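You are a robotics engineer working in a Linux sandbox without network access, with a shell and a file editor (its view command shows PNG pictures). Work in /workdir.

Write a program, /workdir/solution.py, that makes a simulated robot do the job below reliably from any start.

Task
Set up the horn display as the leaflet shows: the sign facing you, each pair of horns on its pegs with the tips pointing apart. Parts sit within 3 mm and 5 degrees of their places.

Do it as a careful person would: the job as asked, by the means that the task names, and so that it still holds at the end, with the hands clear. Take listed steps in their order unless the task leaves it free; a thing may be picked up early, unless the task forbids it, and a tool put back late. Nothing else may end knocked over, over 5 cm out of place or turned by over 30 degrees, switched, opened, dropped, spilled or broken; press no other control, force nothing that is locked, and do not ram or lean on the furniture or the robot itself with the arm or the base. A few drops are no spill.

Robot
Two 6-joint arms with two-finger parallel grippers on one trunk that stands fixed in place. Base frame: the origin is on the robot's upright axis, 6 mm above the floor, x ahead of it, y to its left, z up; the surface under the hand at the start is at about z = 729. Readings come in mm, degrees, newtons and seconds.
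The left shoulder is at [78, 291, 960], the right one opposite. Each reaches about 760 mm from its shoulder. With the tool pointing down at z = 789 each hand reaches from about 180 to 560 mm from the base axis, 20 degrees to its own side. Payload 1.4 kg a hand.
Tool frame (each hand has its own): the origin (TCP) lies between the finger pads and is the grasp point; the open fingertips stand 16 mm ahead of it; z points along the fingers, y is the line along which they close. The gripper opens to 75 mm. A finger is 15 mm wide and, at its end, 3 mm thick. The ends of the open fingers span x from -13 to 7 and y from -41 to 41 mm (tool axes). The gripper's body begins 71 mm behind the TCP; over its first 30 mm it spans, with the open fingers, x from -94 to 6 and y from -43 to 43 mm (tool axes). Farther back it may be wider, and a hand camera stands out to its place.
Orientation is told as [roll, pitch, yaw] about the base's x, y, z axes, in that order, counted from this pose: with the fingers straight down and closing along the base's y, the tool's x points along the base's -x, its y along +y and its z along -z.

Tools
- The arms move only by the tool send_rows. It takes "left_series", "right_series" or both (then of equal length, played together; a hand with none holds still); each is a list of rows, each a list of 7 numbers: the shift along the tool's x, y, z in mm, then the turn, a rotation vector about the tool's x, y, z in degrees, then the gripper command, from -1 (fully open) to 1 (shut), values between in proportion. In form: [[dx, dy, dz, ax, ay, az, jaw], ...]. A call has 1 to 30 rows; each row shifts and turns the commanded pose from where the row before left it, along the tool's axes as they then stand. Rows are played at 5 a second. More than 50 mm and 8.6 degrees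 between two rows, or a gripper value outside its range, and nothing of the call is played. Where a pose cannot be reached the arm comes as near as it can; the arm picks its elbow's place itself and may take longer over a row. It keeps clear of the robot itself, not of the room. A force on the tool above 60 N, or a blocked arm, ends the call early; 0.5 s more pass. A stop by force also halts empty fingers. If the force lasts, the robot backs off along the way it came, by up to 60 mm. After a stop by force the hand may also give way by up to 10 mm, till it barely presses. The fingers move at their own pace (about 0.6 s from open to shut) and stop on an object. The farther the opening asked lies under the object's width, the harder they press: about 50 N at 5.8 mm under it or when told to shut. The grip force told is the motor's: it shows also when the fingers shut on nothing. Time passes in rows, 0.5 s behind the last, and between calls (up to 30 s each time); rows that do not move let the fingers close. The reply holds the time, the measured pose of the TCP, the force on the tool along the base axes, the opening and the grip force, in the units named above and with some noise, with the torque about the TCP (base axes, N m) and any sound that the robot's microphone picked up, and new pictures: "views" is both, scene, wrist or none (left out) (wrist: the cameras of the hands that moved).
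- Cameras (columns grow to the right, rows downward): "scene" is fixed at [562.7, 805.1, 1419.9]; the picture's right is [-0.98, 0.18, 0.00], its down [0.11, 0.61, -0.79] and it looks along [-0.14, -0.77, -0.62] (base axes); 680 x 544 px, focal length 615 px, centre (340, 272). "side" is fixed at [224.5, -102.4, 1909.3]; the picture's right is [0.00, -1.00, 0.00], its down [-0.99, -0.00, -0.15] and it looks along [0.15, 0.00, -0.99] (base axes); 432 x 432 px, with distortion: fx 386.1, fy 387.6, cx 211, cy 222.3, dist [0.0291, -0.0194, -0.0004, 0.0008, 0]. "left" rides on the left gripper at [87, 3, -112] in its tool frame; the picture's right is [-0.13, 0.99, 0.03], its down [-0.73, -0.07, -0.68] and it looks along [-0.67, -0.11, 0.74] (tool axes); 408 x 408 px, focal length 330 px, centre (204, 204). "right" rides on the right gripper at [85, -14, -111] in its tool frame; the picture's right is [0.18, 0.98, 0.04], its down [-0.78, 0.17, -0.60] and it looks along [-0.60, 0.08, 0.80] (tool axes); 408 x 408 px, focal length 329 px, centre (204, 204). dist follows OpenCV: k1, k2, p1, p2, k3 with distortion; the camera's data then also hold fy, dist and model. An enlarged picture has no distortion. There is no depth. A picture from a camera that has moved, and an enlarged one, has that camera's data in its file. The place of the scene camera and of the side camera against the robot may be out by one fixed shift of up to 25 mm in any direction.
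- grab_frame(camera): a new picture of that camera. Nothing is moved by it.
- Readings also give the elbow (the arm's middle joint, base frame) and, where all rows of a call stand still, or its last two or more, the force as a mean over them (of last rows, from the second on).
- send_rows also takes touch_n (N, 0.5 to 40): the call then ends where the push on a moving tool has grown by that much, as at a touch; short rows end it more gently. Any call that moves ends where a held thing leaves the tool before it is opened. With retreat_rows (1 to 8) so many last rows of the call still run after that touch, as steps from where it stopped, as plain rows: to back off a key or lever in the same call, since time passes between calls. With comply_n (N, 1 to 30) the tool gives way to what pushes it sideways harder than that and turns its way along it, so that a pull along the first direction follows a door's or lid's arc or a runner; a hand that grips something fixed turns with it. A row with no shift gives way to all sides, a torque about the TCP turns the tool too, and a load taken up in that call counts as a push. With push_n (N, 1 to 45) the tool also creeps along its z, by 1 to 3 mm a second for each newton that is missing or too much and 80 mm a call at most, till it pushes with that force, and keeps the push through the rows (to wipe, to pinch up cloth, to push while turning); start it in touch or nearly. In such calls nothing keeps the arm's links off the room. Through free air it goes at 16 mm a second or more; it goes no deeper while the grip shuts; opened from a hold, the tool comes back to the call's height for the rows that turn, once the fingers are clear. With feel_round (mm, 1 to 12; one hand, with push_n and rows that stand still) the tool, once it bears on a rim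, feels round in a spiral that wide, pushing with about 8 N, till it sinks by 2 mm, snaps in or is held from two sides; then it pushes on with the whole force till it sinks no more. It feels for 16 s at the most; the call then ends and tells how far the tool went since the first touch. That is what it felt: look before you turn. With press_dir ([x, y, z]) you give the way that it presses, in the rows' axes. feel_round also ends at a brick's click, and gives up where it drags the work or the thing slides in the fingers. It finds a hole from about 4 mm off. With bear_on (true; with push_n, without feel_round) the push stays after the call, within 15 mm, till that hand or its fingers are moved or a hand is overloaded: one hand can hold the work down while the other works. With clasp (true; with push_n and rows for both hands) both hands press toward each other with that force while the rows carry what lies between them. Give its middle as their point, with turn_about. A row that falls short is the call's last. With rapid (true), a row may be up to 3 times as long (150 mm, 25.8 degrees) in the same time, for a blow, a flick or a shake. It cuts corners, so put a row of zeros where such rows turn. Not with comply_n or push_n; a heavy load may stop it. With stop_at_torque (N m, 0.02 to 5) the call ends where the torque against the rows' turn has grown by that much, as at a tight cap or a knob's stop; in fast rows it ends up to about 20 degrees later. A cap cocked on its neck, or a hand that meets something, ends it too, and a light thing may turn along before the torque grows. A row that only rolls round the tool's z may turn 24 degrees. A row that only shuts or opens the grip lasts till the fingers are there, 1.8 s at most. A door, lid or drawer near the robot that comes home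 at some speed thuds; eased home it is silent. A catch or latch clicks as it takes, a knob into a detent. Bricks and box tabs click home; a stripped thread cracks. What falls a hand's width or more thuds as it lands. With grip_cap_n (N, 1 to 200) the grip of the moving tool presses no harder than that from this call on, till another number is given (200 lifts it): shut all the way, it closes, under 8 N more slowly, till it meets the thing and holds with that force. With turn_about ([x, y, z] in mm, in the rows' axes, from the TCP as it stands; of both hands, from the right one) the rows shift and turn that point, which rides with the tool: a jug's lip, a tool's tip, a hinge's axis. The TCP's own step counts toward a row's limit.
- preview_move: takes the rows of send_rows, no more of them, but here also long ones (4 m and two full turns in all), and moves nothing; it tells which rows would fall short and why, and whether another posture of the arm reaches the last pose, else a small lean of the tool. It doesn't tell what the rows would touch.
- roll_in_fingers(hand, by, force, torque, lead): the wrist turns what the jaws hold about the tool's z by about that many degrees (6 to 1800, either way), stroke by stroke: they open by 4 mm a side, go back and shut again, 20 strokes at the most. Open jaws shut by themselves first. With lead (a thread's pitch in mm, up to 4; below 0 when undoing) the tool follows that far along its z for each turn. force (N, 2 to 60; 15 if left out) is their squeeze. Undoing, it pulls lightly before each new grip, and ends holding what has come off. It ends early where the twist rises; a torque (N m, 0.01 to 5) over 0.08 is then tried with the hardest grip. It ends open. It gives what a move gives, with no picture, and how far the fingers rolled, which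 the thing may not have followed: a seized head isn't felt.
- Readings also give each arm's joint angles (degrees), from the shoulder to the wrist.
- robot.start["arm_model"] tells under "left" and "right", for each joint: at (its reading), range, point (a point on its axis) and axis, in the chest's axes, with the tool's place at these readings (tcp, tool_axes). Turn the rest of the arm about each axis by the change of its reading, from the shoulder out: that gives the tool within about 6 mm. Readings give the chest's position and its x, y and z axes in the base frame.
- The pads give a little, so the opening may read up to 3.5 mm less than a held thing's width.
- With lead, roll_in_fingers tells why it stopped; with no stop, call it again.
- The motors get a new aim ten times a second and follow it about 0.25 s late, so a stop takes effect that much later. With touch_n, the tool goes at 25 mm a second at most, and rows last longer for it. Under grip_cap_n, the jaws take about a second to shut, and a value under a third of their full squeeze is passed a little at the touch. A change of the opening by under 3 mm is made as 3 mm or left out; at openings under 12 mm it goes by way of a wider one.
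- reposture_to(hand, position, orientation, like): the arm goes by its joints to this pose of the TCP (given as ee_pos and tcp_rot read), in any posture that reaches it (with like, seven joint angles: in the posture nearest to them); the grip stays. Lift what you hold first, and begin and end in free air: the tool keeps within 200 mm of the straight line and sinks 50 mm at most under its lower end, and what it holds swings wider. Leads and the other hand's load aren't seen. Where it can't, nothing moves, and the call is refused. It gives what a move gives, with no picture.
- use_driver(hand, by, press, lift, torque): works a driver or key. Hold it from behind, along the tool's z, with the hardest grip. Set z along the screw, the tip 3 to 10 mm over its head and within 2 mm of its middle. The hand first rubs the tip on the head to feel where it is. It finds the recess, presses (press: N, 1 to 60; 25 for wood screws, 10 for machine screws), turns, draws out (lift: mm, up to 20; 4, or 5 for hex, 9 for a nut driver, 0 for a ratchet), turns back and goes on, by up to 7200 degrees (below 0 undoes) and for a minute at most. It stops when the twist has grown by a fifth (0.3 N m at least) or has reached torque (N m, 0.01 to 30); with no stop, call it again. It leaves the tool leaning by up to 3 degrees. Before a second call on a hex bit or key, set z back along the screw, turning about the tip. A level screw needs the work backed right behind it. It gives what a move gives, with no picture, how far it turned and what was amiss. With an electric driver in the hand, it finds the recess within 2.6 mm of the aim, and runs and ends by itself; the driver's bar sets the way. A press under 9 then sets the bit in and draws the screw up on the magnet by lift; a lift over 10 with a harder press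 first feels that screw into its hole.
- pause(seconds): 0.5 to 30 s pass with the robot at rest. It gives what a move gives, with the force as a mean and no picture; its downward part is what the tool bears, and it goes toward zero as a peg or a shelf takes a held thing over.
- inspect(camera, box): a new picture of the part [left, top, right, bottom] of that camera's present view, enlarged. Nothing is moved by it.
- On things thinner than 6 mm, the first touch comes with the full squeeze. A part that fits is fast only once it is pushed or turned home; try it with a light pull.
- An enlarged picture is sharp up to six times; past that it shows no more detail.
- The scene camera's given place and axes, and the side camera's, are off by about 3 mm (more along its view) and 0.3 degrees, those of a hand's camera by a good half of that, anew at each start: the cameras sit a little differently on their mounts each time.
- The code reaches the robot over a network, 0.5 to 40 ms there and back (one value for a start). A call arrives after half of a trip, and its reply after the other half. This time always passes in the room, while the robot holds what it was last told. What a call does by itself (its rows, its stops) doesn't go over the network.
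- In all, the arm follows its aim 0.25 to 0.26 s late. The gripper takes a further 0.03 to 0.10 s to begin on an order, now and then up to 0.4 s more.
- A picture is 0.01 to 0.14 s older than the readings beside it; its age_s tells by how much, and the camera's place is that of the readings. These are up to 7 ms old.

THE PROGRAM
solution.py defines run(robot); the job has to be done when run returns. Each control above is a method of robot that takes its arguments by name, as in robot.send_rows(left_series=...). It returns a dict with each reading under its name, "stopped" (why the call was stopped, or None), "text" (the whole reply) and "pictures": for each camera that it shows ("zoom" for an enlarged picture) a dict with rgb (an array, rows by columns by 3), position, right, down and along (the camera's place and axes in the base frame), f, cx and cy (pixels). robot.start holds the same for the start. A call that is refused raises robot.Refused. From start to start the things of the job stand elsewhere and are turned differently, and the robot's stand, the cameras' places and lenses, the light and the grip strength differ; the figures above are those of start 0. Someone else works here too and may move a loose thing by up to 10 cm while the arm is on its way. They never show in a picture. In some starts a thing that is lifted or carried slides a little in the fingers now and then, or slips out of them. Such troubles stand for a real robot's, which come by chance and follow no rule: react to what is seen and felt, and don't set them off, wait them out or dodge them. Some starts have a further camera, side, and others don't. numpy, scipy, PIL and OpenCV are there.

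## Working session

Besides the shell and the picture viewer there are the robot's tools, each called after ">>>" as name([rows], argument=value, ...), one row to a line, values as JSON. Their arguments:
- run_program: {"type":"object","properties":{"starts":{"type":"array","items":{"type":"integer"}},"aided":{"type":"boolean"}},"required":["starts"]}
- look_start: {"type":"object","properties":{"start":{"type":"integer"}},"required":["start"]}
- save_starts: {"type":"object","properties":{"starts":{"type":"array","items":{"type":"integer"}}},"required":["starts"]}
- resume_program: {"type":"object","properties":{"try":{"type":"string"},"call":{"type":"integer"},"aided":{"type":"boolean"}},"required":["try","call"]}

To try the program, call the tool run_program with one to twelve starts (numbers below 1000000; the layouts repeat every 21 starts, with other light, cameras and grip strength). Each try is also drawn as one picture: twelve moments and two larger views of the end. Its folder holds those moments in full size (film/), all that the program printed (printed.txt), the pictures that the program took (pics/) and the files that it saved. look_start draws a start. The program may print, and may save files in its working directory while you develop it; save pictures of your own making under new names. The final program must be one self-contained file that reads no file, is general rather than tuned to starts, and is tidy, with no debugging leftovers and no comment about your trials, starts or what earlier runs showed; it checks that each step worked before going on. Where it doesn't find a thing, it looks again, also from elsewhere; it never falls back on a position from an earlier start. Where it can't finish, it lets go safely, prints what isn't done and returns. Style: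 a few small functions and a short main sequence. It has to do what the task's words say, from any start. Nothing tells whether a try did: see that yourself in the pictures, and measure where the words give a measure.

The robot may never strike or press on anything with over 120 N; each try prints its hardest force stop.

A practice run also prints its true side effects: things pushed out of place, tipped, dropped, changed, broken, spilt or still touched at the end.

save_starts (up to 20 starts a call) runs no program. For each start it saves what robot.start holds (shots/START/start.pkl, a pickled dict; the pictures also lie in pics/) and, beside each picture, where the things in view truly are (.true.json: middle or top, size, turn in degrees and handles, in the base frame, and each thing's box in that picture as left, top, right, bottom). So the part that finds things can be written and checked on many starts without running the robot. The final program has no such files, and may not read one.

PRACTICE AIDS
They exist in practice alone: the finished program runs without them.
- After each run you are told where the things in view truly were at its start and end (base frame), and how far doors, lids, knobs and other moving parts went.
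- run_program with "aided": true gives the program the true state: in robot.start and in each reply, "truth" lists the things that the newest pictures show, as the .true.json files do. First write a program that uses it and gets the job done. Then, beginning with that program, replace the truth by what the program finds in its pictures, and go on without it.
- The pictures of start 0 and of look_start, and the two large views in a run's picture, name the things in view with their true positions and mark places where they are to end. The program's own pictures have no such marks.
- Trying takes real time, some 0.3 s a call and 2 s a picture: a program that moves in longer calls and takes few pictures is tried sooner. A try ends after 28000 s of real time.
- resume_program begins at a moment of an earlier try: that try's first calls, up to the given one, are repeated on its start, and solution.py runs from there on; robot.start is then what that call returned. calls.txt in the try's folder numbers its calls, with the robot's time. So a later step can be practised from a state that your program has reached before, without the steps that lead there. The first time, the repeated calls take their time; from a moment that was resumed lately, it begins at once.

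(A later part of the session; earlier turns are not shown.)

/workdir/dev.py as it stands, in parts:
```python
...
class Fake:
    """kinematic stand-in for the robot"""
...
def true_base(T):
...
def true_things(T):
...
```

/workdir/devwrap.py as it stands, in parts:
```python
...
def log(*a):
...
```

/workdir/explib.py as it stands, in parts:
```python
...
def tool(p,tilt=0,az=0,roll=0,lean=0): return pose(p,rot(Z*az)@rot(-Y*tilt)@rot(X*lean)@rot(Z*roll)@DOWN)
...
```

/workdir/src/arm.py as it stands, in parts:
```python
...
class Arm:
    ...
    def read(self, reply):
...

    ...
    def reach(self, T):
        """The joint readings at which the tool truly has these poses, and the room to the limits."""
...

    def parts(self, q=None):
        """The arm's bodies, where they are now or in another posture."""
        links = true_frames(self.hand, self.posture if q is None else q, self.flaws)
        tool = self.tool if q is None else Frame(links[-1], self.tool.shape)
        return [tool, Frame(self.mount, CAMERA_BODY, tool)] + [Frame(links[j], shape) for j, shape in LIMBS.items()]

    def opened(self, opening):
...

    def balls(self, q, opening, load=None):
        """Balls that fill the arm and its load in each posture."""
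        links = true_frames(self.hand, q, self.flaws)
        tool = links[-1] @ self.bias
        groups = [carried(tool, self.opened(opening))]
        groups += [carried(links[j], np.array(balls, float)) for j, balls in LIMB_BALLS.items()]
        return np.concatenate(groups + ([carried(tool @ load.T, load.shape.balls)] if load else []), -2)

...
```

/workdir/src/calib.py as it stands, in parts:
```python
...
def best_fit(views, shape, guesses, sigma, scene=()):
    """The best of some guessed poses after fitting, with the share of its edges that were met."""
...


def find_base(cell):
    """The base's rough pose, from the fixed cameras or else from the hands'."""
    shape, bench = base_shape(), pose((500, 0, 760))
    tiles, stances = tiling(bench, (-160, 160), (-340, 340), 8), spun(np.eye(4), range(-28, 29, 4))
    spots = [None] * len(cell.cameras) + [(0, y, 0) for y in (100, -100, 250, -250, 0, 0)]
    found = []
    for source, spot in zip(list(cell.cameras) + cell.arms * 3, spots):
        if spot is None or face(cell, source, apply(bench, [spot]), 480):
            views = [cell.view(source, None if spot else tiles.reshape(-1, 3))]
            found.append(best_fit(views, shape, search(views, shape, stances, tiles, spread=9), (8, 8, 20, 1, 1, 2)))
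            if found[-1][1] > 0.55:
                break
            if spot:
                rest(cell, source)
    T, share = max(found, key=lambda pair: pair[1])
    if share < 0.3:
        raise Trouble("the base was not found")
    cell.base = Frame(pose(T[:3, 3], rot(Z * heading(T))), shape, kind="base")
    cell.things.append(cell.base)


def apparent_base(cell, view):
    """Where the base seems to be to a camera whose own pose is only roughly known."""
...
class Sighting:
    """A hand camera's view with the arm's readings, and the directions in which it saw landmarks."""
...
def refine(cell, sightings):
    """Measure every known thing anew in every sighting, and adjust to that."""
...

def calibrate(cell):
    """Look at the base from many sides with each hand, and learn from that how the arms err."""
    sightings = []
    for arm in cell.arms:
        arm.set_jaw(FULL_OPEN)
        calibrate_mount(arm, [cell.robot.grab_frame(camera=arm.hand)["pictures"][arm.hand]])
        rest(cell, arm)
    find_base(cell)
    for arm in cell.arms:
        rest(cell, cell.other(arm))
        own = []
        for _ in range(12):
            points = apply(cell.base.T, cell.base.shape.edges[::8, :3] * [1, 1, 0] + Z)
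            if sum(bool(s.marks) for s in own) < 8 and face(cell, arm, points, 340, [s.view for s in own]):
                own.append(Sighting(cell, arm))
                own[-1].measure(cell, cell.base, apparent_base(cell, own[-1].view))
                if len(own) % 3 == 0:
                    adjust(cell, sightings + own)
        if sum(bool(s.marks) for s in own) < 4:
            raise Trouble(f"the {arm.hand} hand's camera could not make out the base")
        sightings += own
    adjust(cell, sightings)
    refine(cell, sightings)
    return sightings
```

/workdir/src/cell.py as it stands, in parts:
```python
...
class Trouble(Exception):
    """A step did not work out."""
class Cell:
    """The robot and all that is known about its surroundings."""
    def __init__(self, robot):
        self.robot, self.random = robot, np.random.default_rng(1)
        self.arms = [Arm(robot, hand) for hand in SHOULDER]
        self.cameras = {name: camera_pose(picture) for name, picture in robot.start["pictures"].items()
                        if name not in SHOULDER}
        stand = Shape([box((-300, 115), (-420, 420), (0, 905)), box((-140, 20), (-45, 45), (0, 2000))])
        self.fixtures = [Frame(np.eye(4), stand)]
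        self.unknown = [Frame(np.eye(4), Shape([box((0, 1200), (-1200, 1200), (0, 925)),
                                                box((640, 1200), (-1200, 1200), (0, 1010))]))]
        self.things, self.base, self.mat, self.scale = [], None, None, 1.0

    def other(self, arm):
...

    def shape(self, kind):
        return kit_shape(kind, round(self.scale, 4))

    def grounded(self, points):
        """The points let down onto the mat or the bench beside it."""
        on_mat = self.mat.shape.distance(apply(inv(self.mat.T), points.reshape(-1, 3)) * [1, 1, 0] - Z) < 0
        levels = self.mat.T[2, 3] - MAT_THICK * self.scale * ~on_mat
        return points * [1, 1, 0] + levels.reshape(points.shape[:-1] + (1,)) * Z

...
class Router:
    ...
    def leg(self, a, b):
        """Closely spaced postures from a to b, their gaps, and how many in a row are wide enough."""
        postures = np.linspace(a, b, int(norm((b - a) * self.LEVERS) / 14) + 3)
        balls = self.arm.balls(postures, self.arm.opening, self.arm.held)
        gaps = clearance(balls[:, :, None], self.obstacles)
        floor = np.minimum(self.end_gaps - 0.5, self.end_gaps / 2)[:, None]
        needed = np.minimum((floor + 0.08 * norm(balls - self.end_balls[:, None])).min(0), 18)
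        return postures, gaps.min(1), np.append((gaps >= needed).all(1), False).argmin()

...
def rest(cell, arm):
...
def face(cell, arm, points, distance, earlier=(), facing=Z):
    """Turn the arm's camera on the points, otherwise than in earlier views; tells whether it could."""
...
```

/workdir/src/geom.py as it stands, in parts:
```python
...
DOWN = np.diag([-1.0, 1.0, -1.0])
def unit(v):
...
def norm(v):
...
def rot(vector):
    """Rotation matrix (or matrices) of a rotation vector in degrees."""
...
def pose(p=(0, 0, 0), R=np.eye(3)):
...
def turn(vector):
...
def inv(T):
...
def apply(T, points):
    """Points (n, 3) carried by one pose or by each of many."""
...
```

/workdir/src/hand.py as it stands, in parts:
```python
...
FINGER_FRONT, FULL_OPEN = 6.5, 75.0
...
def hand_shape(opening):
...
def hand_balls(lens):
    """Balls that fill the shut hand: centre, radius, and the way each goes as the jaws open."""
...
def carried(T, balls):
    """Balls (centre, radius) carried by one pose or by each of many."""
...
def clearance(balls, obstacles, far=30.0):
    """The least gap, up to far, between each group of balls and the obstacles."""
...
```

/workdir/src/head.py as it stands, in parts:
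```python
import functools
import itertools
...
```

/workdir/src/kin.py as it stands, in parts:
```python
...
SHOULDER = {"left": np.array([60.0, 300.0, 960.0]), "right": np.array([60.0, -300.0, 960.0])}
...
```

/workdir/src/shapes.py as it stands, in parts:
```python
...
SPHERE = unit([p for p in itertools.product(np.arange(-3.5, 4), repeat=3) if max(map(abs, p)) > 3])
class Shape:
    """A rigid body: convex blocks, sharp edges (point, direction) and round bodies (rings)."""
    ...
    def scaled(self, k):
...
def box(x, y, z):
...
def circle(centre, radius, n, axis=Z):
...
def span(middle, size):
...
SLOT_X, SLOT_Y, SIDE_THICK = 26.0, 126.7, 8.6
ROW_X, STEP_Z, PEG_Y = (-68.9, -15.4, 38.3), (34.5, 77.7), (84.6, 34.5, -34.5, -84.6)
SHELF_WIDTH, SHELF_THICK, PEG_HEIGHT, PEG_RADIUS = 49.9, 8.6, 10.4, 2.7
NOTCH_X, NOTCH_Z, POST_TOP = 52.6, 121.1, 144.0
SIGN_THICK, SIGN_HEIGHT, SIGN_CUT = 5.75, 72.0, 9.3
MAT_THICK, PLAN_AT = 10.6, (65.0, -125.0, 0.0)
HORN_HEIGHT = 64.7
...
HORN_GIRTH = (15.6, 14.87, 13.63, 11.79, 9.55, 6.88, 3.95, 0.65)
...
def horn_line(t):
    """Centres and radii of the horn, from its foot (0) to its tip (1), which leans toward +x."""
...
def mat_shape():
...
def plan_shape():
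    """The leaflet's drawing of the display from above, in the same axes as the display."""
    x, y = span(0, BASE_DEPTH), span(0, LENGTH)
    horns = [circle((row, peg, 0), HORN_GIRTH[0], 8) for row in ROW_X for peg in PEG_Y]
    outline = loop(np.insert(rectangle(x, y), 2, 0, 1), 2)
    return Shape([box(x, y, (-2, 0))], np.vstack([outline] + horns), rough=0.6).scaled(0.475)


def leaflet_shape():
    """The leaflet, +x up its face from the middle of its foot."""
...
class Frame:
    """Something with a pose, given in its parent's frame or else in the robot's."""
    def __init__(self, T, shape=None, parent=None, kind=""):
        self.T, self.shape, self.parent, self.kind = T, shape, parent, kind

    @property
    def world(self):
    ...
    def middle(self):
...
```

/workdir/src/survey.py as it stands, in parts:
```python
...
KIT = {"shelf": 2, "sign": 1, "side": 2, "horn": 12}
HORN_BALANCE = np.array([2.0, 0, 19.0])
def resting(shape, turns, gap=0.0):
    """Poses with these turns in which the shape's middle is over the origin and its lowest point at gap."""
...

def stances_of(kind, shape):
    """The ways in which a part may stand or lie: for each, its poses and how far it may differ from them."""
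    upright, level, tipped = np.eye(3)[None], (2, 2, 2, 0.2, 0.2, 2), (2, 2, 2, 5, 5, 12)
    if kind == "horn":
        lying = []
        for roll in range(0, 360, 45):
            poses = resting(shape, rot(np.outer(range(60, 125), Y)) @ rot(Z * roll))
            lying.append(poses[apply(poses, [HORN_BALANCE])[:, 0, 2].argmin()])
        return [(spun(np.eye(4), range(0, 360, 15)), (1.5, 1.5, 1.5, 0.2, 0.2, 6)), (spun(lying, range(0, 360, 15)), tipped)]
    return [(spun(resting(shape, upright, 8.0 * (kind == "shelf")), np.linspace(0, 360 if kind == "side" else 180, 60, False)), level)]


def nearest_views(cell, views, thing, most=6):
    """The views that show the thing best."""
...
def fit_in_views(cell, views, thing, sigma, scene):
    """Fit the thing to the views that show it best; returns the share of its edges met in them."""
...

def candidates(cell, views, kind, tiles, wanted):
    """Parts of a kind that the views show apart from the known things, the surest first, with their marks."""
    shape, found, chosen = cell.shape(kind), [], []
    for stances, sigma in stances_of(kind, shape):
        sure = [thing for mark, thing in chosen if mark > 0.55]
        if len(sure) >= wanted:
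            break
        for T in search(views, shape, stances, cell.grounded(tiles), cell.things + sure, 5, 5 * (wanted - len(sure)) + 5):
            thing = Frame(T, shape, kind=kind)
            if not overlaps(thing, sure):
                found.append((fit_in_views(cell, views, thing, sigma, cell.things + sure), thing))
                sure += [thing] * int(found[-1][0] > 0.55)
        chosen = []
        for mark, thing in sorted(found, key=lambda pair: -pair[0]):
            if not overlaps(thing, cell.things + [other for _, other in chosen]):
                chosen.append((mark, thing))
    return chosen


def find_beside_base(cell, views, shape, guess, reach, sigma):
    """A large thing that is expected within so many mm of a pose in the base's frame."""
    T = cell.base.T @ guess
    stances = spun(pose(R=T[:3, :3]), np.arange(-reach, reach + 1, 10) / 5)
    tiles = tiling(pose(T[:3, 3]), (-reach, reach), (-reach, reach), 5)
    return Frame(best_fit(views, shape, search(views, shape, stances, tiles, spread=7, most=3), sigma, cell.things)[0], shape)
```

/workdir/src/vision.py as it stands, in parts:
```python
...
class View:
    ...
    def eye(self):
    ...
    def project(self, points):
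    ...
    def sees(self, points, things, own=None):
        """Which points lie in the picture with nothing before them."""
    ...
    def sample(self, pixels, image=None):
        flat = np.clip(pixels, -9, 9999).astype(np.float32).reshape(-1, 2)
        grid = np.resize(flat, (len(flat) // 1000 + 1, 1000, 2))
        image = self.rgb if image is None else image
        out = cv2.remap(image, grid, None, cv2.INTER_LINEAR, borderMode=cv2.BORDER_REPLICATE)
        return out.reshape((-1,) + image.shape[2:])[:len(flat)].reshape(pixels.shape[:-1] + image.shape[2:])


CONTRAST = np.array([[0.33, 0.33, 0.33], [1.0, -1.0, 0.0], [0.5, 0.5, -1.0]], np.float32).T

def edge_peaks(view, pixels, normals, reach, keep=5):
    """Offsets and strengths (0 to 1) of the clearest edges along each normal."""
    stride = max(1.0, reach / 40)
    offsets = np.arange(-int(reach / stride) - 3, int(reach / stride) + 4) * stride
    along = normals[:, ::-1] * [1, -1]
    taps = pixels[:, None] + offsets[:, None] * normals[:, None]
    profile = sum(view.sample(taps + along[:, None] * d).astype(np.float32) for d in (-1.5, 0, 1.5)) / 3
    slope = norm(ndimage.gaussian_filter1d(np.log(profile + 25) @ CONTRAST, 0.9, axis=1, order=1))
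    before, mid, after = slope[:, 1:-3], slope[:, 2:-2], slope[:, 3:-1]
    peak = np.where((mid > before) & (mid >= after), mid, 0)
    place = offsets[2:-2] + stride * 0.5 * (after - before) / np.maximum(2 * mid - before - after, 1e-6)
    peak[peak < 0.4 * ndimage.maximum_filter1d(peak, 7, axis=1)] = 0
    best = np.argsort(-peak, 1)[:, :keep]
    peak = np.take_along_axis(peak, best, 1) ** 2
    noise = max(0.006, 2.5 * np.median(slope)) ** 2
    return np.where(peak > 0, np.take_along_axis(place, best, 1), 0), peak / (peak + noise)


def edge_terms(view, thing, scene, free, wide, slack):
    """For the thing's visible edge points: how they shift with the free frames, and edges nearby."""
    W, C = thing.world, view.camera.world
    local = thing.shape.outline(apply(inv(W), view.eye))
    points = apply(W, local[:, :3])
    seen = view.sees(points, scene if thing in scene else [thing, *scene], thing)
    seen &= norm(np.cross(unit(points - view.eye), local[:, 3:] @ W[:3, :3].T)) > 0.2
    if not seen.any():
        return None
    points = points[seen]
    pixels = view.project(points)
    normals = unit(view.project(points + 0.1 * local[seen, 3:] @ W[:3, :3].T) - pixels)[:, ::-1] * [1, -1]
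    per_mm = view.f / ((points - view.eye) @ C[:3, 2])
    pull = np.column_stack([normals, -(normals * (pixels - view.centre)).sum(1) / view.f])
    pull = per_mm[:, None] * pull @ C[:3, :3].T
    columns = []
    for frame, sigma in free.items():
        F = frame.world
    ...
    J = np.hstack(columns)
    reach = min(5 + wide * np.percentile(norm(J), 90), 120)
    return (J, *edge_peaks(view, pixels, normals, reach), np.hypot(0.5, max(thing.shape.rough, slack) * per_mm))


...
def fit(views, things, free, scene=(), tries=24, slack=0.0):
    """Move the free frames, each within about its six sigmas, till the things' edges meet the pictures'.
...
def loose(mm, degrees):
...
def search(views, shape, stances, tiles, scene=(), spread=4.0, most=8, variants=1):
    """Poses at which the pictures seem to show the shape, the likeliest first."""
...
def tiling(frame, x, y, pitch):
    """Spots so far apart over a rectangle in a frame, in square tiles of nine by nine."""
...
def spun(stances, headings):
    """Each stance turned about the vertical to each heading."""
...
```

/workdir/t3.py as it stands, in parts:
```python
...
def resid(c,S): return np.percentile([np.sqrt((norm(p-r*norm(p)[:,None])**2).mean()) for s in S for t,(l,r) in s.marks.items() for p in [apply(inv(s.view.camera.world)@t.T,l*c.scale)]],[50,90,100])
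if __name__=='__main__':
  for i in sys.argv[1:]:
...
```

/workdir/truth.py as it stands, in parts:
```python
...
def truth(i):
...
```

View /workdir/tmp/a.png

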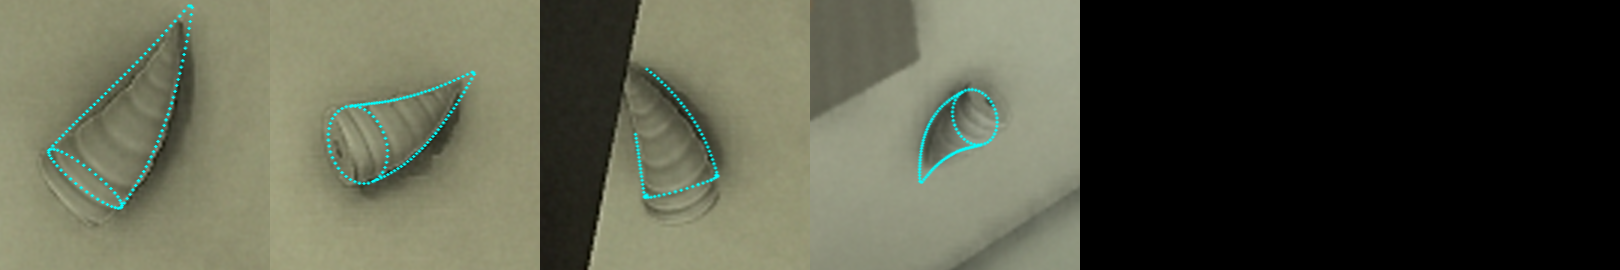

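```bash
cd /workdir && rm -f tmp/a.png && python - <<'E'
s=open('src/vision.py').read()
s=s.replace('''    along = normals[:, ::-1] * [1, -1]
''','''    along = normals[:, ::-1] * [1, -1] * np.clip(0.6 * per_mm, 1, 2)[:, None]
''').replace("for d in (-1.5, 0, 1.5)) / 3","for d in range(-2, 3)) / 5").replace("def edge_peaks(view, pixels, normals, reach, keep=5)","def edge_peaks(view, pixels, normals, per_mm, reach, keep=5)").replace("edge_peaks(view, pixels, normals, reach)","edge_peaks(view, pixels, normals, per_mm, reach)")
open('src/vision.py','w').write(s)
s=open('src/cell.py').read()
s=s.replace("floor = np.minimum(self.end_gaps - 0.5, self.end_gaps / 2)[:, None]","floor = np.minimum(self.end_gaps - 1, 1)[:, None]")
s=s.replace("        self.things, self.base, self.mat, self.scale = [], None, None, 1.0\n","        self.things, self.mounted, self.base, self.mat, self.scale = [], [], None, None, 1.0\n        self.bare_spots = np.zeros((0, 3))\n")
s=s.replace('''    def shape(self''','''    def nearer_arm(self, point):
        return min(self.arms, key=lambda arm: norm(point - SHOULDER[arm.hand]))

    def shape(self''')
open('src/cell.py','w').write(s)
s=open('src/calib.py').read()
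s=s.replace('''def calibrate(cell)''','''def calibrate_fixed_camera(cell, name):
    """Where a fixed camera truly is among the known things; it is given up if they can't be made out."""
    views = [cell.view(name, thing.corners) for thing in cell.things[:6]]
    pivot = Frame(cell.base.T)
    camera = Frame(inv(apparent_base(cell, cell.view(name, cell.base.middle + 250 * SPHERE))) @ cell.cameras[name], parent=pivot)
    for view in views:
        view.camera = camera
    for sigma in (loose(4, 1), loose(1.5, 0.3)):
        marks = fit(views, cell.things, {pivot: sigma}, cell.things, 12)
    cell.cameras[name] = camera.world
    if marks.prod(1).sum() < 0.3 * marks[:, 1].sum() + 20:
        del cell.cameras[name]


def calibrate(cell)''').replace("    cell.things.append(cell.base)\n","    cell.things, cell.mounted = [cell.base], [cell.base]\n")
open('src/calib.py','w').write(s)
s=open('src/survey.py').read()
s=s.replace("(2, 2, 2, 5, 5, 12)","(2, 2, 4, 5, 5, 12)").replace("def candidates(cell, views, kind, tiles, wanted):","def candidates(cell, views, kind, tiles, wanted, variants=1):")
s=s.replace("        for T in search(views, shape, stances, cell.grounded(tiles), cell.things + sure, 5, 5 * (wanted - len(sure)) + 5):","        most = 5 * (wanted - len(sure)) + 5\n        for T in search(views, shape, stances, cell.grounded(tiles), cell.things + sure, 5, most, variants):")
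s=s.replace("sure += [thing] * int(found[-1][0] > 0.55)","sure += [thing] * int(found[-1][0] > 0.55 and variants == 1)")
s+='''

def sweep(cell, earlier=()):
    """Sightings of the whole bench, each half by its own hand."""
    sightings = []
    for arm, side in zip(cell.arms[::-1], (-1, 1)):
        for x, y in ((-140, 120), (50, 170), (90, 310), (-130, 300), (-100, 440), (100, 450)):
            points = apply(cell.base.T, (x, side * y, 1) + box((-60, 0, 60), (-70, 0, 70), [0]))
            for _ in range(2):
                if face(cell, arm, points, 360, [s.view for s in [*earlier, *sightings[-1:]]]):
                    sightings.append(Sighting(cell, arm))
        rest(cell, arm)
    return sightings


def close_views(cell, points, distance, count=2, facing=Z):
    """Enlarged views of the points from several sides, by the nearer hand."""
    arm, views = cell.nearer_arm(points.mean(0)), []
    rest(cell, cell.other(arm))
    while len(views) < count and face(cell, arm, points, distance, views, facing):
        views.append(cell.view(arm, points))
    return views


def examine(cell, kind, point, reach):
    """The likeliest part of a kind within reach of a point, and its mark, from a close look."""
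    extent = reach + cell.shape(kind).radius
    views = close_views(cell, point + box((-extent, 0, extent), (-extent, 0, extent), [0]), 130 + 1.6 * extent, 3)
    found = candidates(cell, views, kind, tiling(pose(point), (-reach, reach), (-reach, reach), 3), 1, 4) if views else []
    return found[0] if found else (0.0, None)


def find_parts(cell, sightings, kind):
    """Add all parts of a kind to the known things; doubtful ones get a closer look."""
    tiles = tiling(cell.base.T, (-240, 260), (-550, 550), 4) if kind == "horn" else tiling(cell.base.T, (-240, 130), (-400, 400), 6)
    missing = KIT[kind]
    for _ in range(3):
        for mark, thing in candidates(cell, [s.view for s in sightings], kind, tiles, missing)[:missing + 3]:
            if mark < 0.45 or kind == "horn" and (mark < 0.55 or thing.T[2, 2] < 0.9):
                mark, thing = examine(cell, kind, thing.middle, 20)
            if mark > 0.43:
                cell.things.append(thing)
                missing -= 1
            if not missing:
                return
        sightings += sweep(cell, sightings)
    print(f"Not found: {missing} of the {kind} parts.")


def turn_lettering(cell, views, sign):
    """Turn the sign's frame so that the face with the lettering looks along its -x."""
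    lettered = []
    for side in (-1, 1):
        points = apply(sign.T, box([side * SIGN_THICK], np.linspace(-100, 100, 60), np.linspace(28, 50, 8)) * cell.scale)
        contrasts = []
        for view in views:
            seen = points[view.sees(points, cell.things, sign)]
            if len(seen) > 150 and side * unit(view.eye - sign.middle) @ sign.T[:3, 0] > 0.25:
                dark, light = np.percentile(view.sample(view.project(seen))[:, 0], (30, 93)) + 10
                contrasts.append(light / dark)
        lettered.append(np.median(contrasts or [1.5]))
    if lettered[1] > lettered[0]:
        sign.T = sign.T @ turn(Z * 180)


COLOURS = {"black": (0.22, 0.22, 0.23), "red": (0.65, 0.2, 0.2), "gold": (0.95, 0.72, 0.25),
           "green": (0.3, 0.55, 0.3), "white": (0.95, 0.95, 0.93), "blue": (0.25, 0.38, 0.75)}


def tint(cell, views, thing, points, grey_points):
    """The colour at the points against that at some neutral points, as logarithms."""
    found = []
    for view in views:
        groups = [group[view.sees(group, [t for t in cell.things if t is not thing])] for group in (points, grey_points)]
        if min(map(len, groups)) > 2:
            own, grey = (np.log(np.median(view.sample(view.project(group)), 0) + 6.0) for group in groups)
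            found.append(own - grey)
    return np.median(found or [np.zeros(3)], 0)


def name_colours(tints, each):
    """Names for the tints, with each colour used so many times at most."""
    names = list(COLOURS) * each
    misses = (np.array(tints)[:, None] - np.log([COLOURS[name] for name in names])) @ CONTRAST
    return [names[j] for j in optimize.linear_sum_assignment(norm(misses) ** 2)[1]]


def colour_horns(cell, views):
    horns, tints = [thing for thing in cell.things if thing.kind == "horn"], []
    for horn in horns:
        around = cell.grounded(circle(horn.middle, 55, 40)[:, :3]) + Z
        tints.append(tint(cell, nearest_views(cell, views, horn), horn, apply(horn.T, horn.shape.rings[5:20, :3]), around))
    for horn, colour in zip(horns, name_colours(tints, 2)):
        horn.colour = colour


def read_leaflet(cell, views, leaflet):
    """The colours of the six pairs in the leaflet's plan: front row first, left before right."""
    plan = Frame(leaflet.T @ pose(PLAN_AT + Z), plan_shape())
    views = views + close_views(cell, plan.middle + 1.4 * (plan.corners - plan.middle) + 5 * Z, 280, 2, plan.T[:3, 2])
    if fit_in_views(cell, views, plan, loose(3, 1), cell.things) < 0.45:
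        raise Trouble("the leaflet's plan could not be read")
    views, paper = nearest_views(cell, views, plan), apply(plan.T, box([49], np.linspace(-60, 60, 30), [0]))
    pairs = [box(span(x, 8), [y + d for y in pair for d in (-4, 4)], [0]) * PLAN_SCALE for x in ROW_X for pair in (PEG_Y[:2], PEG_Y[2:])]
    return name_colours([tint(cell, views, leaflet, apply(plan.T, points), paper) for points in pairs], 1)


def note_bare_spots(cell, views):
    """Remember the spots on the bench that some view shows to be plain and bare."""
    spots = cell.grounded(apply(cell.base.T, box(range(-215, 100, 15), range(-480, 481, 15), [0])))
    patches = spots[:, None] + np.vstack([circle(Z, radius, 20)[:, :3] for radius in (8, 16, 24)])
    bare = np.zeros(len(spots), bool)
    for view in views:
        near = np.flatnonzero(~bare & view.sees(spots + Z, cell.things))
        shades = np.log(view.sample(view.project(patches[near])) + 10.0) @ CONTRAST
        bare[near] = (np.ptp(shades, axis=1) < (0.3, 0.12, 0.16)).all(1) if len(near) else False
    level = np.ptp(cell.grounded(patches)[..., 2], axis=1) == 0
    cell.bare_spots = np.unique(np.vstack([cell.bare_spots, spots[bare & level]]), axis=0)


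def survey(cell):
    """Calibrate, find every part and read the leaflet; returns the colours of the six pairs."""
    sightings = calibrate(cell)
    bounds = [box((-900, 900), y, (-300, 900)) for y in ((-900, -630), (700, 900))]
    bench = box((-260, 600), (-700, 700), (-90, -(MAT_DEPTH + MAT_THICK) * cell.scale))
    cell.mat = Frame(pose(np.array([-58, 0, -MAT_DEPTH]) * cell.scale), mat_shape().scaled(cell.scale), cell.base)
    cell.fixtures += [Frame(np.eye(4), Shape(bounds + [bench]), cell.base), cell.mat]
    sightings += sweep(cell)
    for kind in ("shelf", "sign", "side"):
        find_parts(cell, sightings, kind)
    refine(cell, sightings)
    refine(cell, sightings)
    views = [s.view for s in sightings]
    fit(views, [cell.mat], {cell.mat: (6, 6, 0.3, 0, 0, 0.5)}, cell.things)
    leaflet = find_leaflet(cell, views)
    cell.things.append(leaflet)
    cell.unknown = [Frame(cell.base.T, Shape([box((-260, 600), (-700, 700), (-90, 55))]))]
    find_parts(cell, sightings, "horn")
    cell.unknown = [stand_under(thing, cell.mat.world[2, 3]) for thing in cell.things if thing.kind in ("shelf", "sign", "side")]
    for name in list(cell.cameras):
        calibrate_fixed_camera(cell, name)
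    for sign in (thing for thing in cell.things if thing.kind == "sign"):
        turn_lettering(cell, views, sign)
    colour_horns(cell, [s.view for s in sightings])
    note_bare_spots(cell, views)
    return read_leaflet(cell, views, leaflet)
'''
a=s.index('def find_beside_base');b=s.index('def sweep')
s=s[:a]+'''def find_leaflet(cell, views):
    """The leaflet, which leans back behind the base."""
    shape, foot = leaflet_shape(), cell.base.T @ pose((145, 0, -26))
    stances = spun(pose(R=foot[:3, :3] @ rot(-60 * Y)), range(-24, 25, 2))
    guesses = search(views, shape, stances, tiling(foot, (-70, 110), (-200, 200), 5), spread=7, most=3)
    return Frame(best_fit(views, shape, guesses, (4, 4, 2, 1, 1, 1), cell.things)[0], shape, kind="leaflet")


def stand_under(thing, level):
    """Room for the low holders or battens on which a board is delivered."""
    height, margin = {"shelf": (7, (4, 0)), "sign": (12, (9, -40)), "side": (14, (-22, 8))}[thing.kind]
    x, y = (span(0, size) for size in np.ptp(thing.shape.corners, axis=0)[:2] + 2 * np.array(margin))
    return Frame(thing.T, Shape([box(x, y, level - thing.T[2, 3] + np.array([0, height]))]))


'''+s[b:]
open('src/survey.py','w').write(s)
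s=open('src/shapes.py').read()
s=s.replace("MAT_THICK, PLAN_AT = 10.6, (65.0, -125.0, 0.0)","MAT_DEPTH, MAT_THICK, PLAN_AT, PLAN_SCALE = 19.2, 10.6, (65.0, -125.0, 0.0), 0.475").replace(".scaled(0.475)",".scaled(PLAN_SCALE)").replace("        self.T, self.shape, self.parent, self.kind = T, shape, parent, kind\n","        self.T, self.shape, self.parent, self.kind, self.colour = T, shape, parent, kind, \"\"\n")
open('src/shapes.py','w').write(s)
s=open('src/cell.py').read()
s=s.replace("self.mat.T","self.mat.world")
open('src/cell.py','w').write(s)
s=open('src/vision.py').read()
s=s.replace("grid = np.resize(flat, (len(flat) // 1000 + 1, 1000, 2))","grid = np.resize(flat, (len(flat) // 1000 + 1, 1000, 2))")
open('src/vision.py','w').write(s)
E
cat > src/plan.py <<'E'

# ---------------------------------------------------------------- choosing grips
GRIP = np.dtype([("pose", float, (4, 4)), ("width", float), ("cost", float)])
SPARE = {"side": 26, "sign": 24, "shelf": 16, "horn": 11}
HOVER = {"side": (0, 0, 32), "sign": (0, 0, 42), "shelf": (-10, 0, 30), "horn": (0, 0, 26)}
STAND_OFF = 50.0
Move = collections.namedtuple("Move", "cost arm grip target how next_grip", defaults=[None] * 5)
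NO_MOVE = Move(np.inf)


def grips_at(spots, headings, pitches, depth):
    """Grips with level jaws on spots (x, y, z, width, cost), so far ahead of the tool's origin."""
    rows = np.array([(*spot, a, b) for spot in spots for a in headings for b in pitches], float)
    T = pose(rows[:, :3], rot(rows[:, 5:6] * Z) @ rot(rows[:, 6:] * Y) @ DOWN) @ pose(-depth * Z)
    return np.rec.fromarrays([T, rows[:, 3], rows[:, 4]], GRIP)


@functools.lru_cache(maxsize=None)
def all_grips(cell, arm, kind):
    """The grips that fit a kind of part, cheaper where they hold it better."""
    k, fan = np.array([cell.scale] * 4 + [1]), range(-112, 113, 8)
    if kind == "side":
        faces = [(x, 0, z, SIDE_THICK, (x / 45) ** 2) for x, z in (
            (-40, 18), (-15, 20), (0, 40), (0, 62), (20, 40), (20, 62), (45, 30), (45, 60), (52, 85), (52, 108))]
        sets = [grips_at(faces * k, (0, 180), fan, 4),
                grips_at([(NOTCH_X, 0, z, 27, 2.5) for z in (96, 112)] * k, (90, 270), fan, 12)]
    elif kind == "sign":
        faces = [(0, y, z, SIGN_THICK, (y / 80) ** 2) for y in range(-120, 121, 20) for z in (25, 42, 58)]
        sets = [grips_at(faces * k, (90, 270), fan, 4)]
    elif kind == "shelf":
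        edges = [(0, y, z, SHELF_WIDTH, (y / 50) ** 2) for y in range(-90, 91, 15) for z in (-4, -2)]
        sets = [grips_at(edges * k, (90, 270), range(-60, 61, 5), 9)]
    else:
        heights = np.array([13, 18, 25, 33])
        centres, radii = horn_line(heights / HORN_HEIGHT)
        sets = [grips_at(np.column_stack([centres, 2 * radii, (heights / 20) ** 2]) * k, range(0, 360, 12), range(-120, 121, 6), 9)]
    grips = np.concatenate(sets).view(np.recarray)
    upper = arm.hand_balls[:, 2] < -15
    part = [Frame(np.eye(4), cell.shape(kind))]
    return grips[clearance(carried(grips.pose, arm.opened(grips.width)[:, upper]), part) > 1]


def rate(cell, arm, thing, poses, grips, quick=False):
    """The cost of having the thing in each grip at each pose: high where joints or fingers have little room."""
    T, lift = poses[:, None] @ grips.pose, HOVER[thing.kind][2] * Z
    stations = [pose(lift) @ T] if quick else [pose(lift) @ T, pose(lift / 2) @ T] + [
        T @ pose(-back * Z) for back in (0, 0.4 * STAND_OFF, STAND_OFF)]
    postures, room = arm.reach(np.array(stations))
    room = room.min(0)
    costs = np.where(room > 1, grips.cost + 8 / np.maximum(room, 1), np.inf)
    at, which = np.nonzero(room > 1)
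    if not quick:
        obstacles = cell.obstacles(thing) + cell.other(arm).parts(cell.other(arm).rest)
        gaps = np.full(len(at), 30.0)
        for station in (2, 0, 1, 3, 4):
            live, spare = gaps > -1, SPARE[thing.kind] * (station > 1)
            if live.any():
                balls = arm.balls(postures[station, at[live], which[live]], grips.width[which[live]] + spare)
                gaps[live] = np.minimum(gaps[live], clearance(balls, obstacles, 12))
        costs[at, which] += np.where(gaps > -1, 6 * np.exp(-gaps / 2), np.inf)
    return costs


def usable(cell, arm, thing, T, grips=None):
    """The grips that work on the thing at a pose, with the cost of that added."""
    grips = (all_grips(cell, arm, thing.kind) if grips is None else grips).copy()
    if len(grips):
        grips.cost = rate(cell, arm, thing, T[None], grips)[0]
    return grips[np.isfinite(grips.cost)]


def some(cell, grips, count=50):
    """A varied choice among the cheaper grips."""
    return grips[np.argsort(grips.cost - 0.8 * cell.random.gumbel(size=len(grips)))[:count]]


def relays(cell, thing, giver, first, taker, second, poses):
    """The most promising poses for changing from one of the first grips to one of the second, with all costs."""
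    if not (len(first) and len(second) and len(poses)):
        return []
    sides = (giver, first), (taker, second)
    hopes = sum(rate(cell, arm, thing, poses, grips, True).min(1) for arm, grips in sides)
    poses = poses[np.argsort(hopes)[:24]]
    return zip(poses, *(rate(cell, arm, thing, poses, grips) for arm, grips in sides))


def plan_hand_over(cell, thing, giver, first, taker, second):
    """The cheapest way to pass the thing from hand to hand in the air."""
    first, second, random, best = some(cell, first), some(cell, second), cell.random, NO_MOVE
    R = rot(random.normal(0, 25, (500, 3))) @ rot(np.outer(random.uniform(0, 360, 500), Z))
    poses = pose(random.uniform((300, -130, 960), (560, 130, 1130), (500, 3)), R) @ pose(-thing.shape.middle)
    poses = poses[clearance(carried(poses, thing.shape.balls), cell.obstacles(thing)) > 25]
    for T, giving, taking in relays(cell, thing, giver, first, taker, second, poses):
        js = np.flatnonzero(np.isfinite(taking))
        if not len(js):
            continue
        stations = np.array([T @ second.pose[js] @ pose(-back * Z) for back in (0, STAND_OFF)])
        balls = taker.balls(taker.reach(stations)[0], second.width[js] + SPARE[thing.kind])
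        for i in np.argsort(giving)[:12]:
            if giving[i] + taking.min() < best.cost:
                parts = giver.parts(giver.reach(T @ first.pose[i])[0], first.width[i] + SPARE[thing.kind])
                gaps = clearance(balls, parts, 60).min(0)
                costs = giving[i] + taking[js] + np.where(gaps > 12, 600 / gaps ** 2, np.inf)
                best = cheapest([best, Move(costs.min(), giver, first[i], T, "hand over", second[js[costs.argmin()]])])
    return best


def plan_set_down(cell, thing, giver, first, taker, second, stances):
    """The cheapest way to set the thing down in one of the stances and take it anew."""
    spots = cell.bare_spots[clearance(np.insert(cell.bare_spots + 15 * Z, 3, 0, 1)[:, None],
                                      [other for other in cell.things if other is not thing], 50) > 42]
    if not len(spots):
        return NO_MOVE
    first, second = some(cell, first), some(cell, second)
    poses = pose(cell.random.choice(spots, 500)) @ cell.random.choice(spun(stances, range(0, 360, 10)), 500)
    return cheapest(Move(giving.min() + taking.min(), giver, first[giving.argmin()], T, "set down")
                    for T, giving, taking in relays(cell, thing, giver, first, taker, second, poses))


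def cheapest(moves):
    return min(moves, key=lambda move: move.cost, default=NO_MOVE)


def standable(arm, grips):
    """The grips with which a horn can be stood up, at worst tipped so little that it rights itself.

    Returns them with the cost of that tipping added, and the tipping as poses.
    """
    tips = np.arange(0, 22, 3)
    axes = unit(np.cross(grips.pose[:, :3, 2], -Z))
    tipped = pose(np.multiply.outer(HORN_GIRTH[0] * np.sin(np.radians(tips)), Z)[:, None],
                  rot(np.multiply.outer(tips, axes).reshape(-1, 3)).reshape(len(tips), -1, 3, 3))
    balls = carried(tipped @ grips.pose, arm.opened(grips.width))
    gaps = (balls[..., 2] - balls[..., 3]).min(-1)
    choice = ((tips[:, None] / 10) ** 2 + 6 * np.exp(-gaps / 2)).argmin(0), np.arange(len(grips))
    grips = grips.copy()
    grips.cost += (tips[choice[0]] / 10) ** 2
    return grips[gaps[choice] > 1], tipped[choice][gaps[choice] > 1]


def plan_horn_regrip(cell, horn, entries, exits):
    """Stand the horn where it can be taken to its peg; else anywhere; else lay it where it can be stood up."""
    upright = [(arm, standable(arm, all_grips(cell, arm, "horn"))[0]) for arm in cell.arms]
    anyhow = [option for option, (_, grips) in zip(upright, exits) if len(grips)]
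    moves = []
    for extra, options in ((0, exits), (7, anyhow)):
        for (giver, first), (taker, second) in itertools.product(entries, options):
            if len(first) and cheapest(moves).cost > extra + first.cost.min() + 3:
                real, tipped = standable(giver, first)
                pretended = real.copy()
                pretended.pose = tipped @ real.pose
                move = plan_set_down(cell, horn, giver, pretended, taker, second, np.eye(4))
                if move.arm:
                    i = abs(pretended.pose - move.grip.pose).sum((1, 2)).argmin()
                    moves.append(move._replace(cost=move.cost + extra, grip=real[i], target=move.target @ tipped[i]))
    for (giver, first), (taker, second) in itertools.product(entries, upright):
        if len(first) and cheapest(moves).cost > 14 + first.cost.min():
            move = plan_set_down(cell, horn, giver, first, taker, second[second.pose[:, 2, 2] > -0.75], lying(horn.shape)[[2, 6]])
            moves.append(move._replace(cost=move.cost + 9))
    return cheapest(moves)


def plan(cell, thing, goal):
    """The next move that brings a thing, loose or in a hand, toward its goal."""
    holders = [arm for arm in cell.arms if arm.held is thing]
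    if holders:
        entries = [(arm, np.rec.fromarrays([[inv(thing.T)], [arm.opening], [0]], GRIP)) for arm in holders]
    else:
        entries = [(arm, usable(cell, arm, thing, thing.T)) for arm in cell.arms]
    best = cheapest(Move(grips.cost.min(), arm, grips[grips.cost.argmin()], T, "mount")
                    for arm, first in entries for T in goal for grips in [usable(cell, arm, thing, T, first)] if len(grips))
    if best.cost < 5 + 3 * len(holders):
        return best
    exits = [(arm, usable(cell, arm, thing, goal[0])) for arm in cell.arms]
    if thing.kind == "horn":
        other = plan_horn_regrip(cell, thing, entries, exits)
    else:
        other = cheapest(plan_hand_over(cell, thing, *entry, *exit) for entry in entries for exit in exits if entry[0] is not exit[0])
    return cheapest([best, other._replace(cost=other.cost + 1)])
E
sed -i 's/^import functools/import collections\nimport functools/' src/head.py
python - <<'E'
s=open('/workdir/src/arm.py').read()
s=s.replace("def parts(self, q=None):","def parts(self, q=None, opening=FULL_OPEN):").replace("Frame(links[-1], self.tool.shape)","Frame(links[-1], hand_shape(round(opening)))")
s=s.replace("groups = [carried(tool, self.opened(opening))]","groups = [carried(tool, self.opened(np.minimum(opening, FULL_OPEN)))]")
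open('/workdir/src/arm.py','w').write(s)
E
cat > src/main.py <<'E'

# ---------------------------------------------------------------- the job
Place = collections.namedtuple("Place", "name kind colour poses")


def places(cell, colours):
    """Where the parts belong, in the leaflet's order."""
    def at(x, y, z, *headings):
        return cell.base.T @ pose(np.array([x, y, z]) * cell.scale, rot(np.outer(headings, Z)))

    levels = (0, STEP_Z[0] + SHELF_THICK, STEP_Z[1] + SHELF_THICK)
    found = [Place(f"{name} side", "side", "", at(SLOT_X, y, 0, 0)) for name, y in (("left", SLOT_Y), ("right", -SLOT_Y))]
    found += [Place(f"{name} shelf", "shelf", "", at(ROW_X[row], 0, levels[row], 0, 180)) for name, row in (("lower", 1), ("upper", 2))]
    found += [Place("sign", "sign", "", at(SLOT_X + NOTCH_X, 0, NOTCH_Z - SIGN_CUT, 0))]
    for row, peg in itertools.product((2, 1, 0), (0, 3, 1, 2)):
        colour = colours[2 * row + peg // 2]
        found.append(Place(f"{('left', 'right')[peg % 2]} {colour} horn", "horn", colour,
                           at(ROW_X[row], PEG_Y[peg], levels[row], (90, -90)[peg % 2])))
    return found
E
cat > t6.py <<'E'
# offline planner test on the true layouts
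from dev import *
def fake_cell(i):
    r=Fake(i);c=Cell(r);T=truth(i);B,c.scale=true_base(T);s=c.scale
    c.base=Frame(B,c.shape('base'),kind='base');c.things=[c.base]+true_things(T)
    bounds = [box((-900, 900), y, (-300, 900)) for y in ((-900, -630), (700, 900))]
    bench = box((-260, 600), (-700, 700), (-90, -(MAT_DEPTH + MAT_THICK) * s))
    c.mat = Frame(pose(np.array([-58, 0, -MAT_DEPTH]) * s), mat_shape().scaled(s), c.base)
    c.fixtures += [Frame(np.eye(4), Shape(bounds + [bench]), c.base), c.mat]
    c.things.append(Frame(B@pose((140,0,-26),rot(-Y*60)),leaflet_shape(),kind='leaflet'))
    c.unknown=[stand_under(t,c.mat.world[2,3]) for t in c.things if t.kind in('shelf','sign','side')]
    for t in c.things:
        if t.kind=='horn' and t.tilt>20:
            L=lying(t.shape);t.T=pose(c.grounded(t.middle[None])[0],rot(Z*c.random.uniform(0,360)))@L[abs(np.degrees(np.arccos(L[:,2,2]))-t.tilt).argmin()]
    sp=c.grounded(apply(B, box(range(-215, 100, 15), range(-480, 481, 15), [0])));pa=sp[:,None]+circle(Z,24,20)[:,:3]
    c.bare_spots=sp[(np.ptp(c.grounded(pa)[...,2],axis=1)==0)&(clearance(np.insert(sp,3,20,1)[:,None],c.unknown)>0)]
    return c
if __name__=='__main__':
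  for i in map(int,sys.argv[1:]):
    c=fake_cell(i);t0=time.time();out=[]
    for a in c.arms: rest(c,a)
    for P in places(c,['white','blue','gold','green','black','red']):
        opts=[t for t in c.things if t.kind==P.kind and t not in c.mounted and (P.kind!='horn' or t.colour==P.colour)]
        if not opts: continue
        m,t=min(((plan(c,t,P.poses),t) for t in opts),key=lambda x:x[0].cost);o=P.kind[:2]*(P.kind!='horn')+'_'*int(t.T[2,2]<.9)
        for k in range(5):
            if m.cost==np.inf: o+='FAIL%s'%t.middle[:2].round();break
            o+='%s%s%.0f'%(m.arm.hand[0].upper(),m.how[0].replace('m',''),m.cost);t.T=m.target
            if m.how=='mount': break
            if m.how=='hand over':
                b=c.other(m.arm);g=usable(c,b,t,P.poses[0],np.rec.array(np.array([m.next_grip],GRIP)));o+='(%.0f)'%m.next_grip.cost;break
            m=plan(c,t,P.poses)
        t.T=P.poses[0];c.mounted.append(t);out.append(o)
    print(i,' '.join(out),'t%.0f'%(time.time()-t0),flush=True)
E
python - <<'E'
s=open('/workdir/src/survey.py').read()
s=s.replace('''        lying = []
        for roll in range(0, 360, 45):
            poses = resting(shape, rot(np.outer(range(60, 125), Y)) @ rot(Z * roll))
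            lying.append(poses[apply(poses, [HORN_BALANCE])[:, 0, 2].argmin()])
''','').replace("spun(lying, range","spun(lying(shape), range").replace('''def stances_of''','''def lying(horn):
    """How a horn's shape lies, rolled by each eighth of a turn."""
    rolls = [resting(horn, rot(np.outer(range(60, 125), Y)) @ rot(Z * roll)) for roll in range(0, 360, 45)]
    return np.array([poses[apply(poses, [HORN_BALANCE])[:, 0, 2].argmin()] for poses in rolls])


def stances_of''')
open('/workdir/src/survey.py','w').write(s)
E
python t6.py 0 2 4 > tmp/o1 2>&1 & python t6.py 1 3 5 ; wait; tail -5 tmp/o1
```

```text
1 siRh4(0) siLh6(0) shR2 shFAIL[ 380. -199.] siFAIL[444. -45.] Ls4L1 R2 L3 L3 R1 L2 L3 R3 R1 R2 R2 t5
3 siRh4(0) siR4 shR2 shR2 siR3 L2 R2 Ls4L2 Ls5L2 R2 R2 R2 R2 L2 _Rs8R1 L2 t6
5 siR3 siR5 shR1 shR2 siR2 R1 R2 Rs4L1 R4 R2 R3 _Ls8L1 L2 R3 L1 L2 t5
/workdir/src/plan.py:103: RuntimeWarning: divide by zero encountered in divide
  costs = giving[i] + taking[js] + np.where(gaps > 12, 600 / gaps ** 2, np.inf)
0 siRh4(0) siFAIL[ 529. -338.] shR2 shR3 siFAIL[ 418. -123.] Ls4R1 Rs4R1 L2 Ls4L2 Ls4L1 R2 _Ls9L2 R4 R2 L4 _FAIL[ 663. -549.] t9
2 siR4 siLh4(0) shR2 shR2 siRh4(2) R2 R2 R2 Rs4R1 Ls4L2 R2 R2 R2 R1 R2 L4 t6
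4 siRh4(0) siR4 shR2 shR2 siLh5(2) L3 R1 L3 R4 R2 L2 R2 L2 R2 L2 L3 t5/workdir/src/plan.py:103: RuntimeWarning: divide by zero encountered in divide
  costs = giving[i] + taking[js] + np.where(gaps > 12, 600 / gaps ** 2, np.inf)
```

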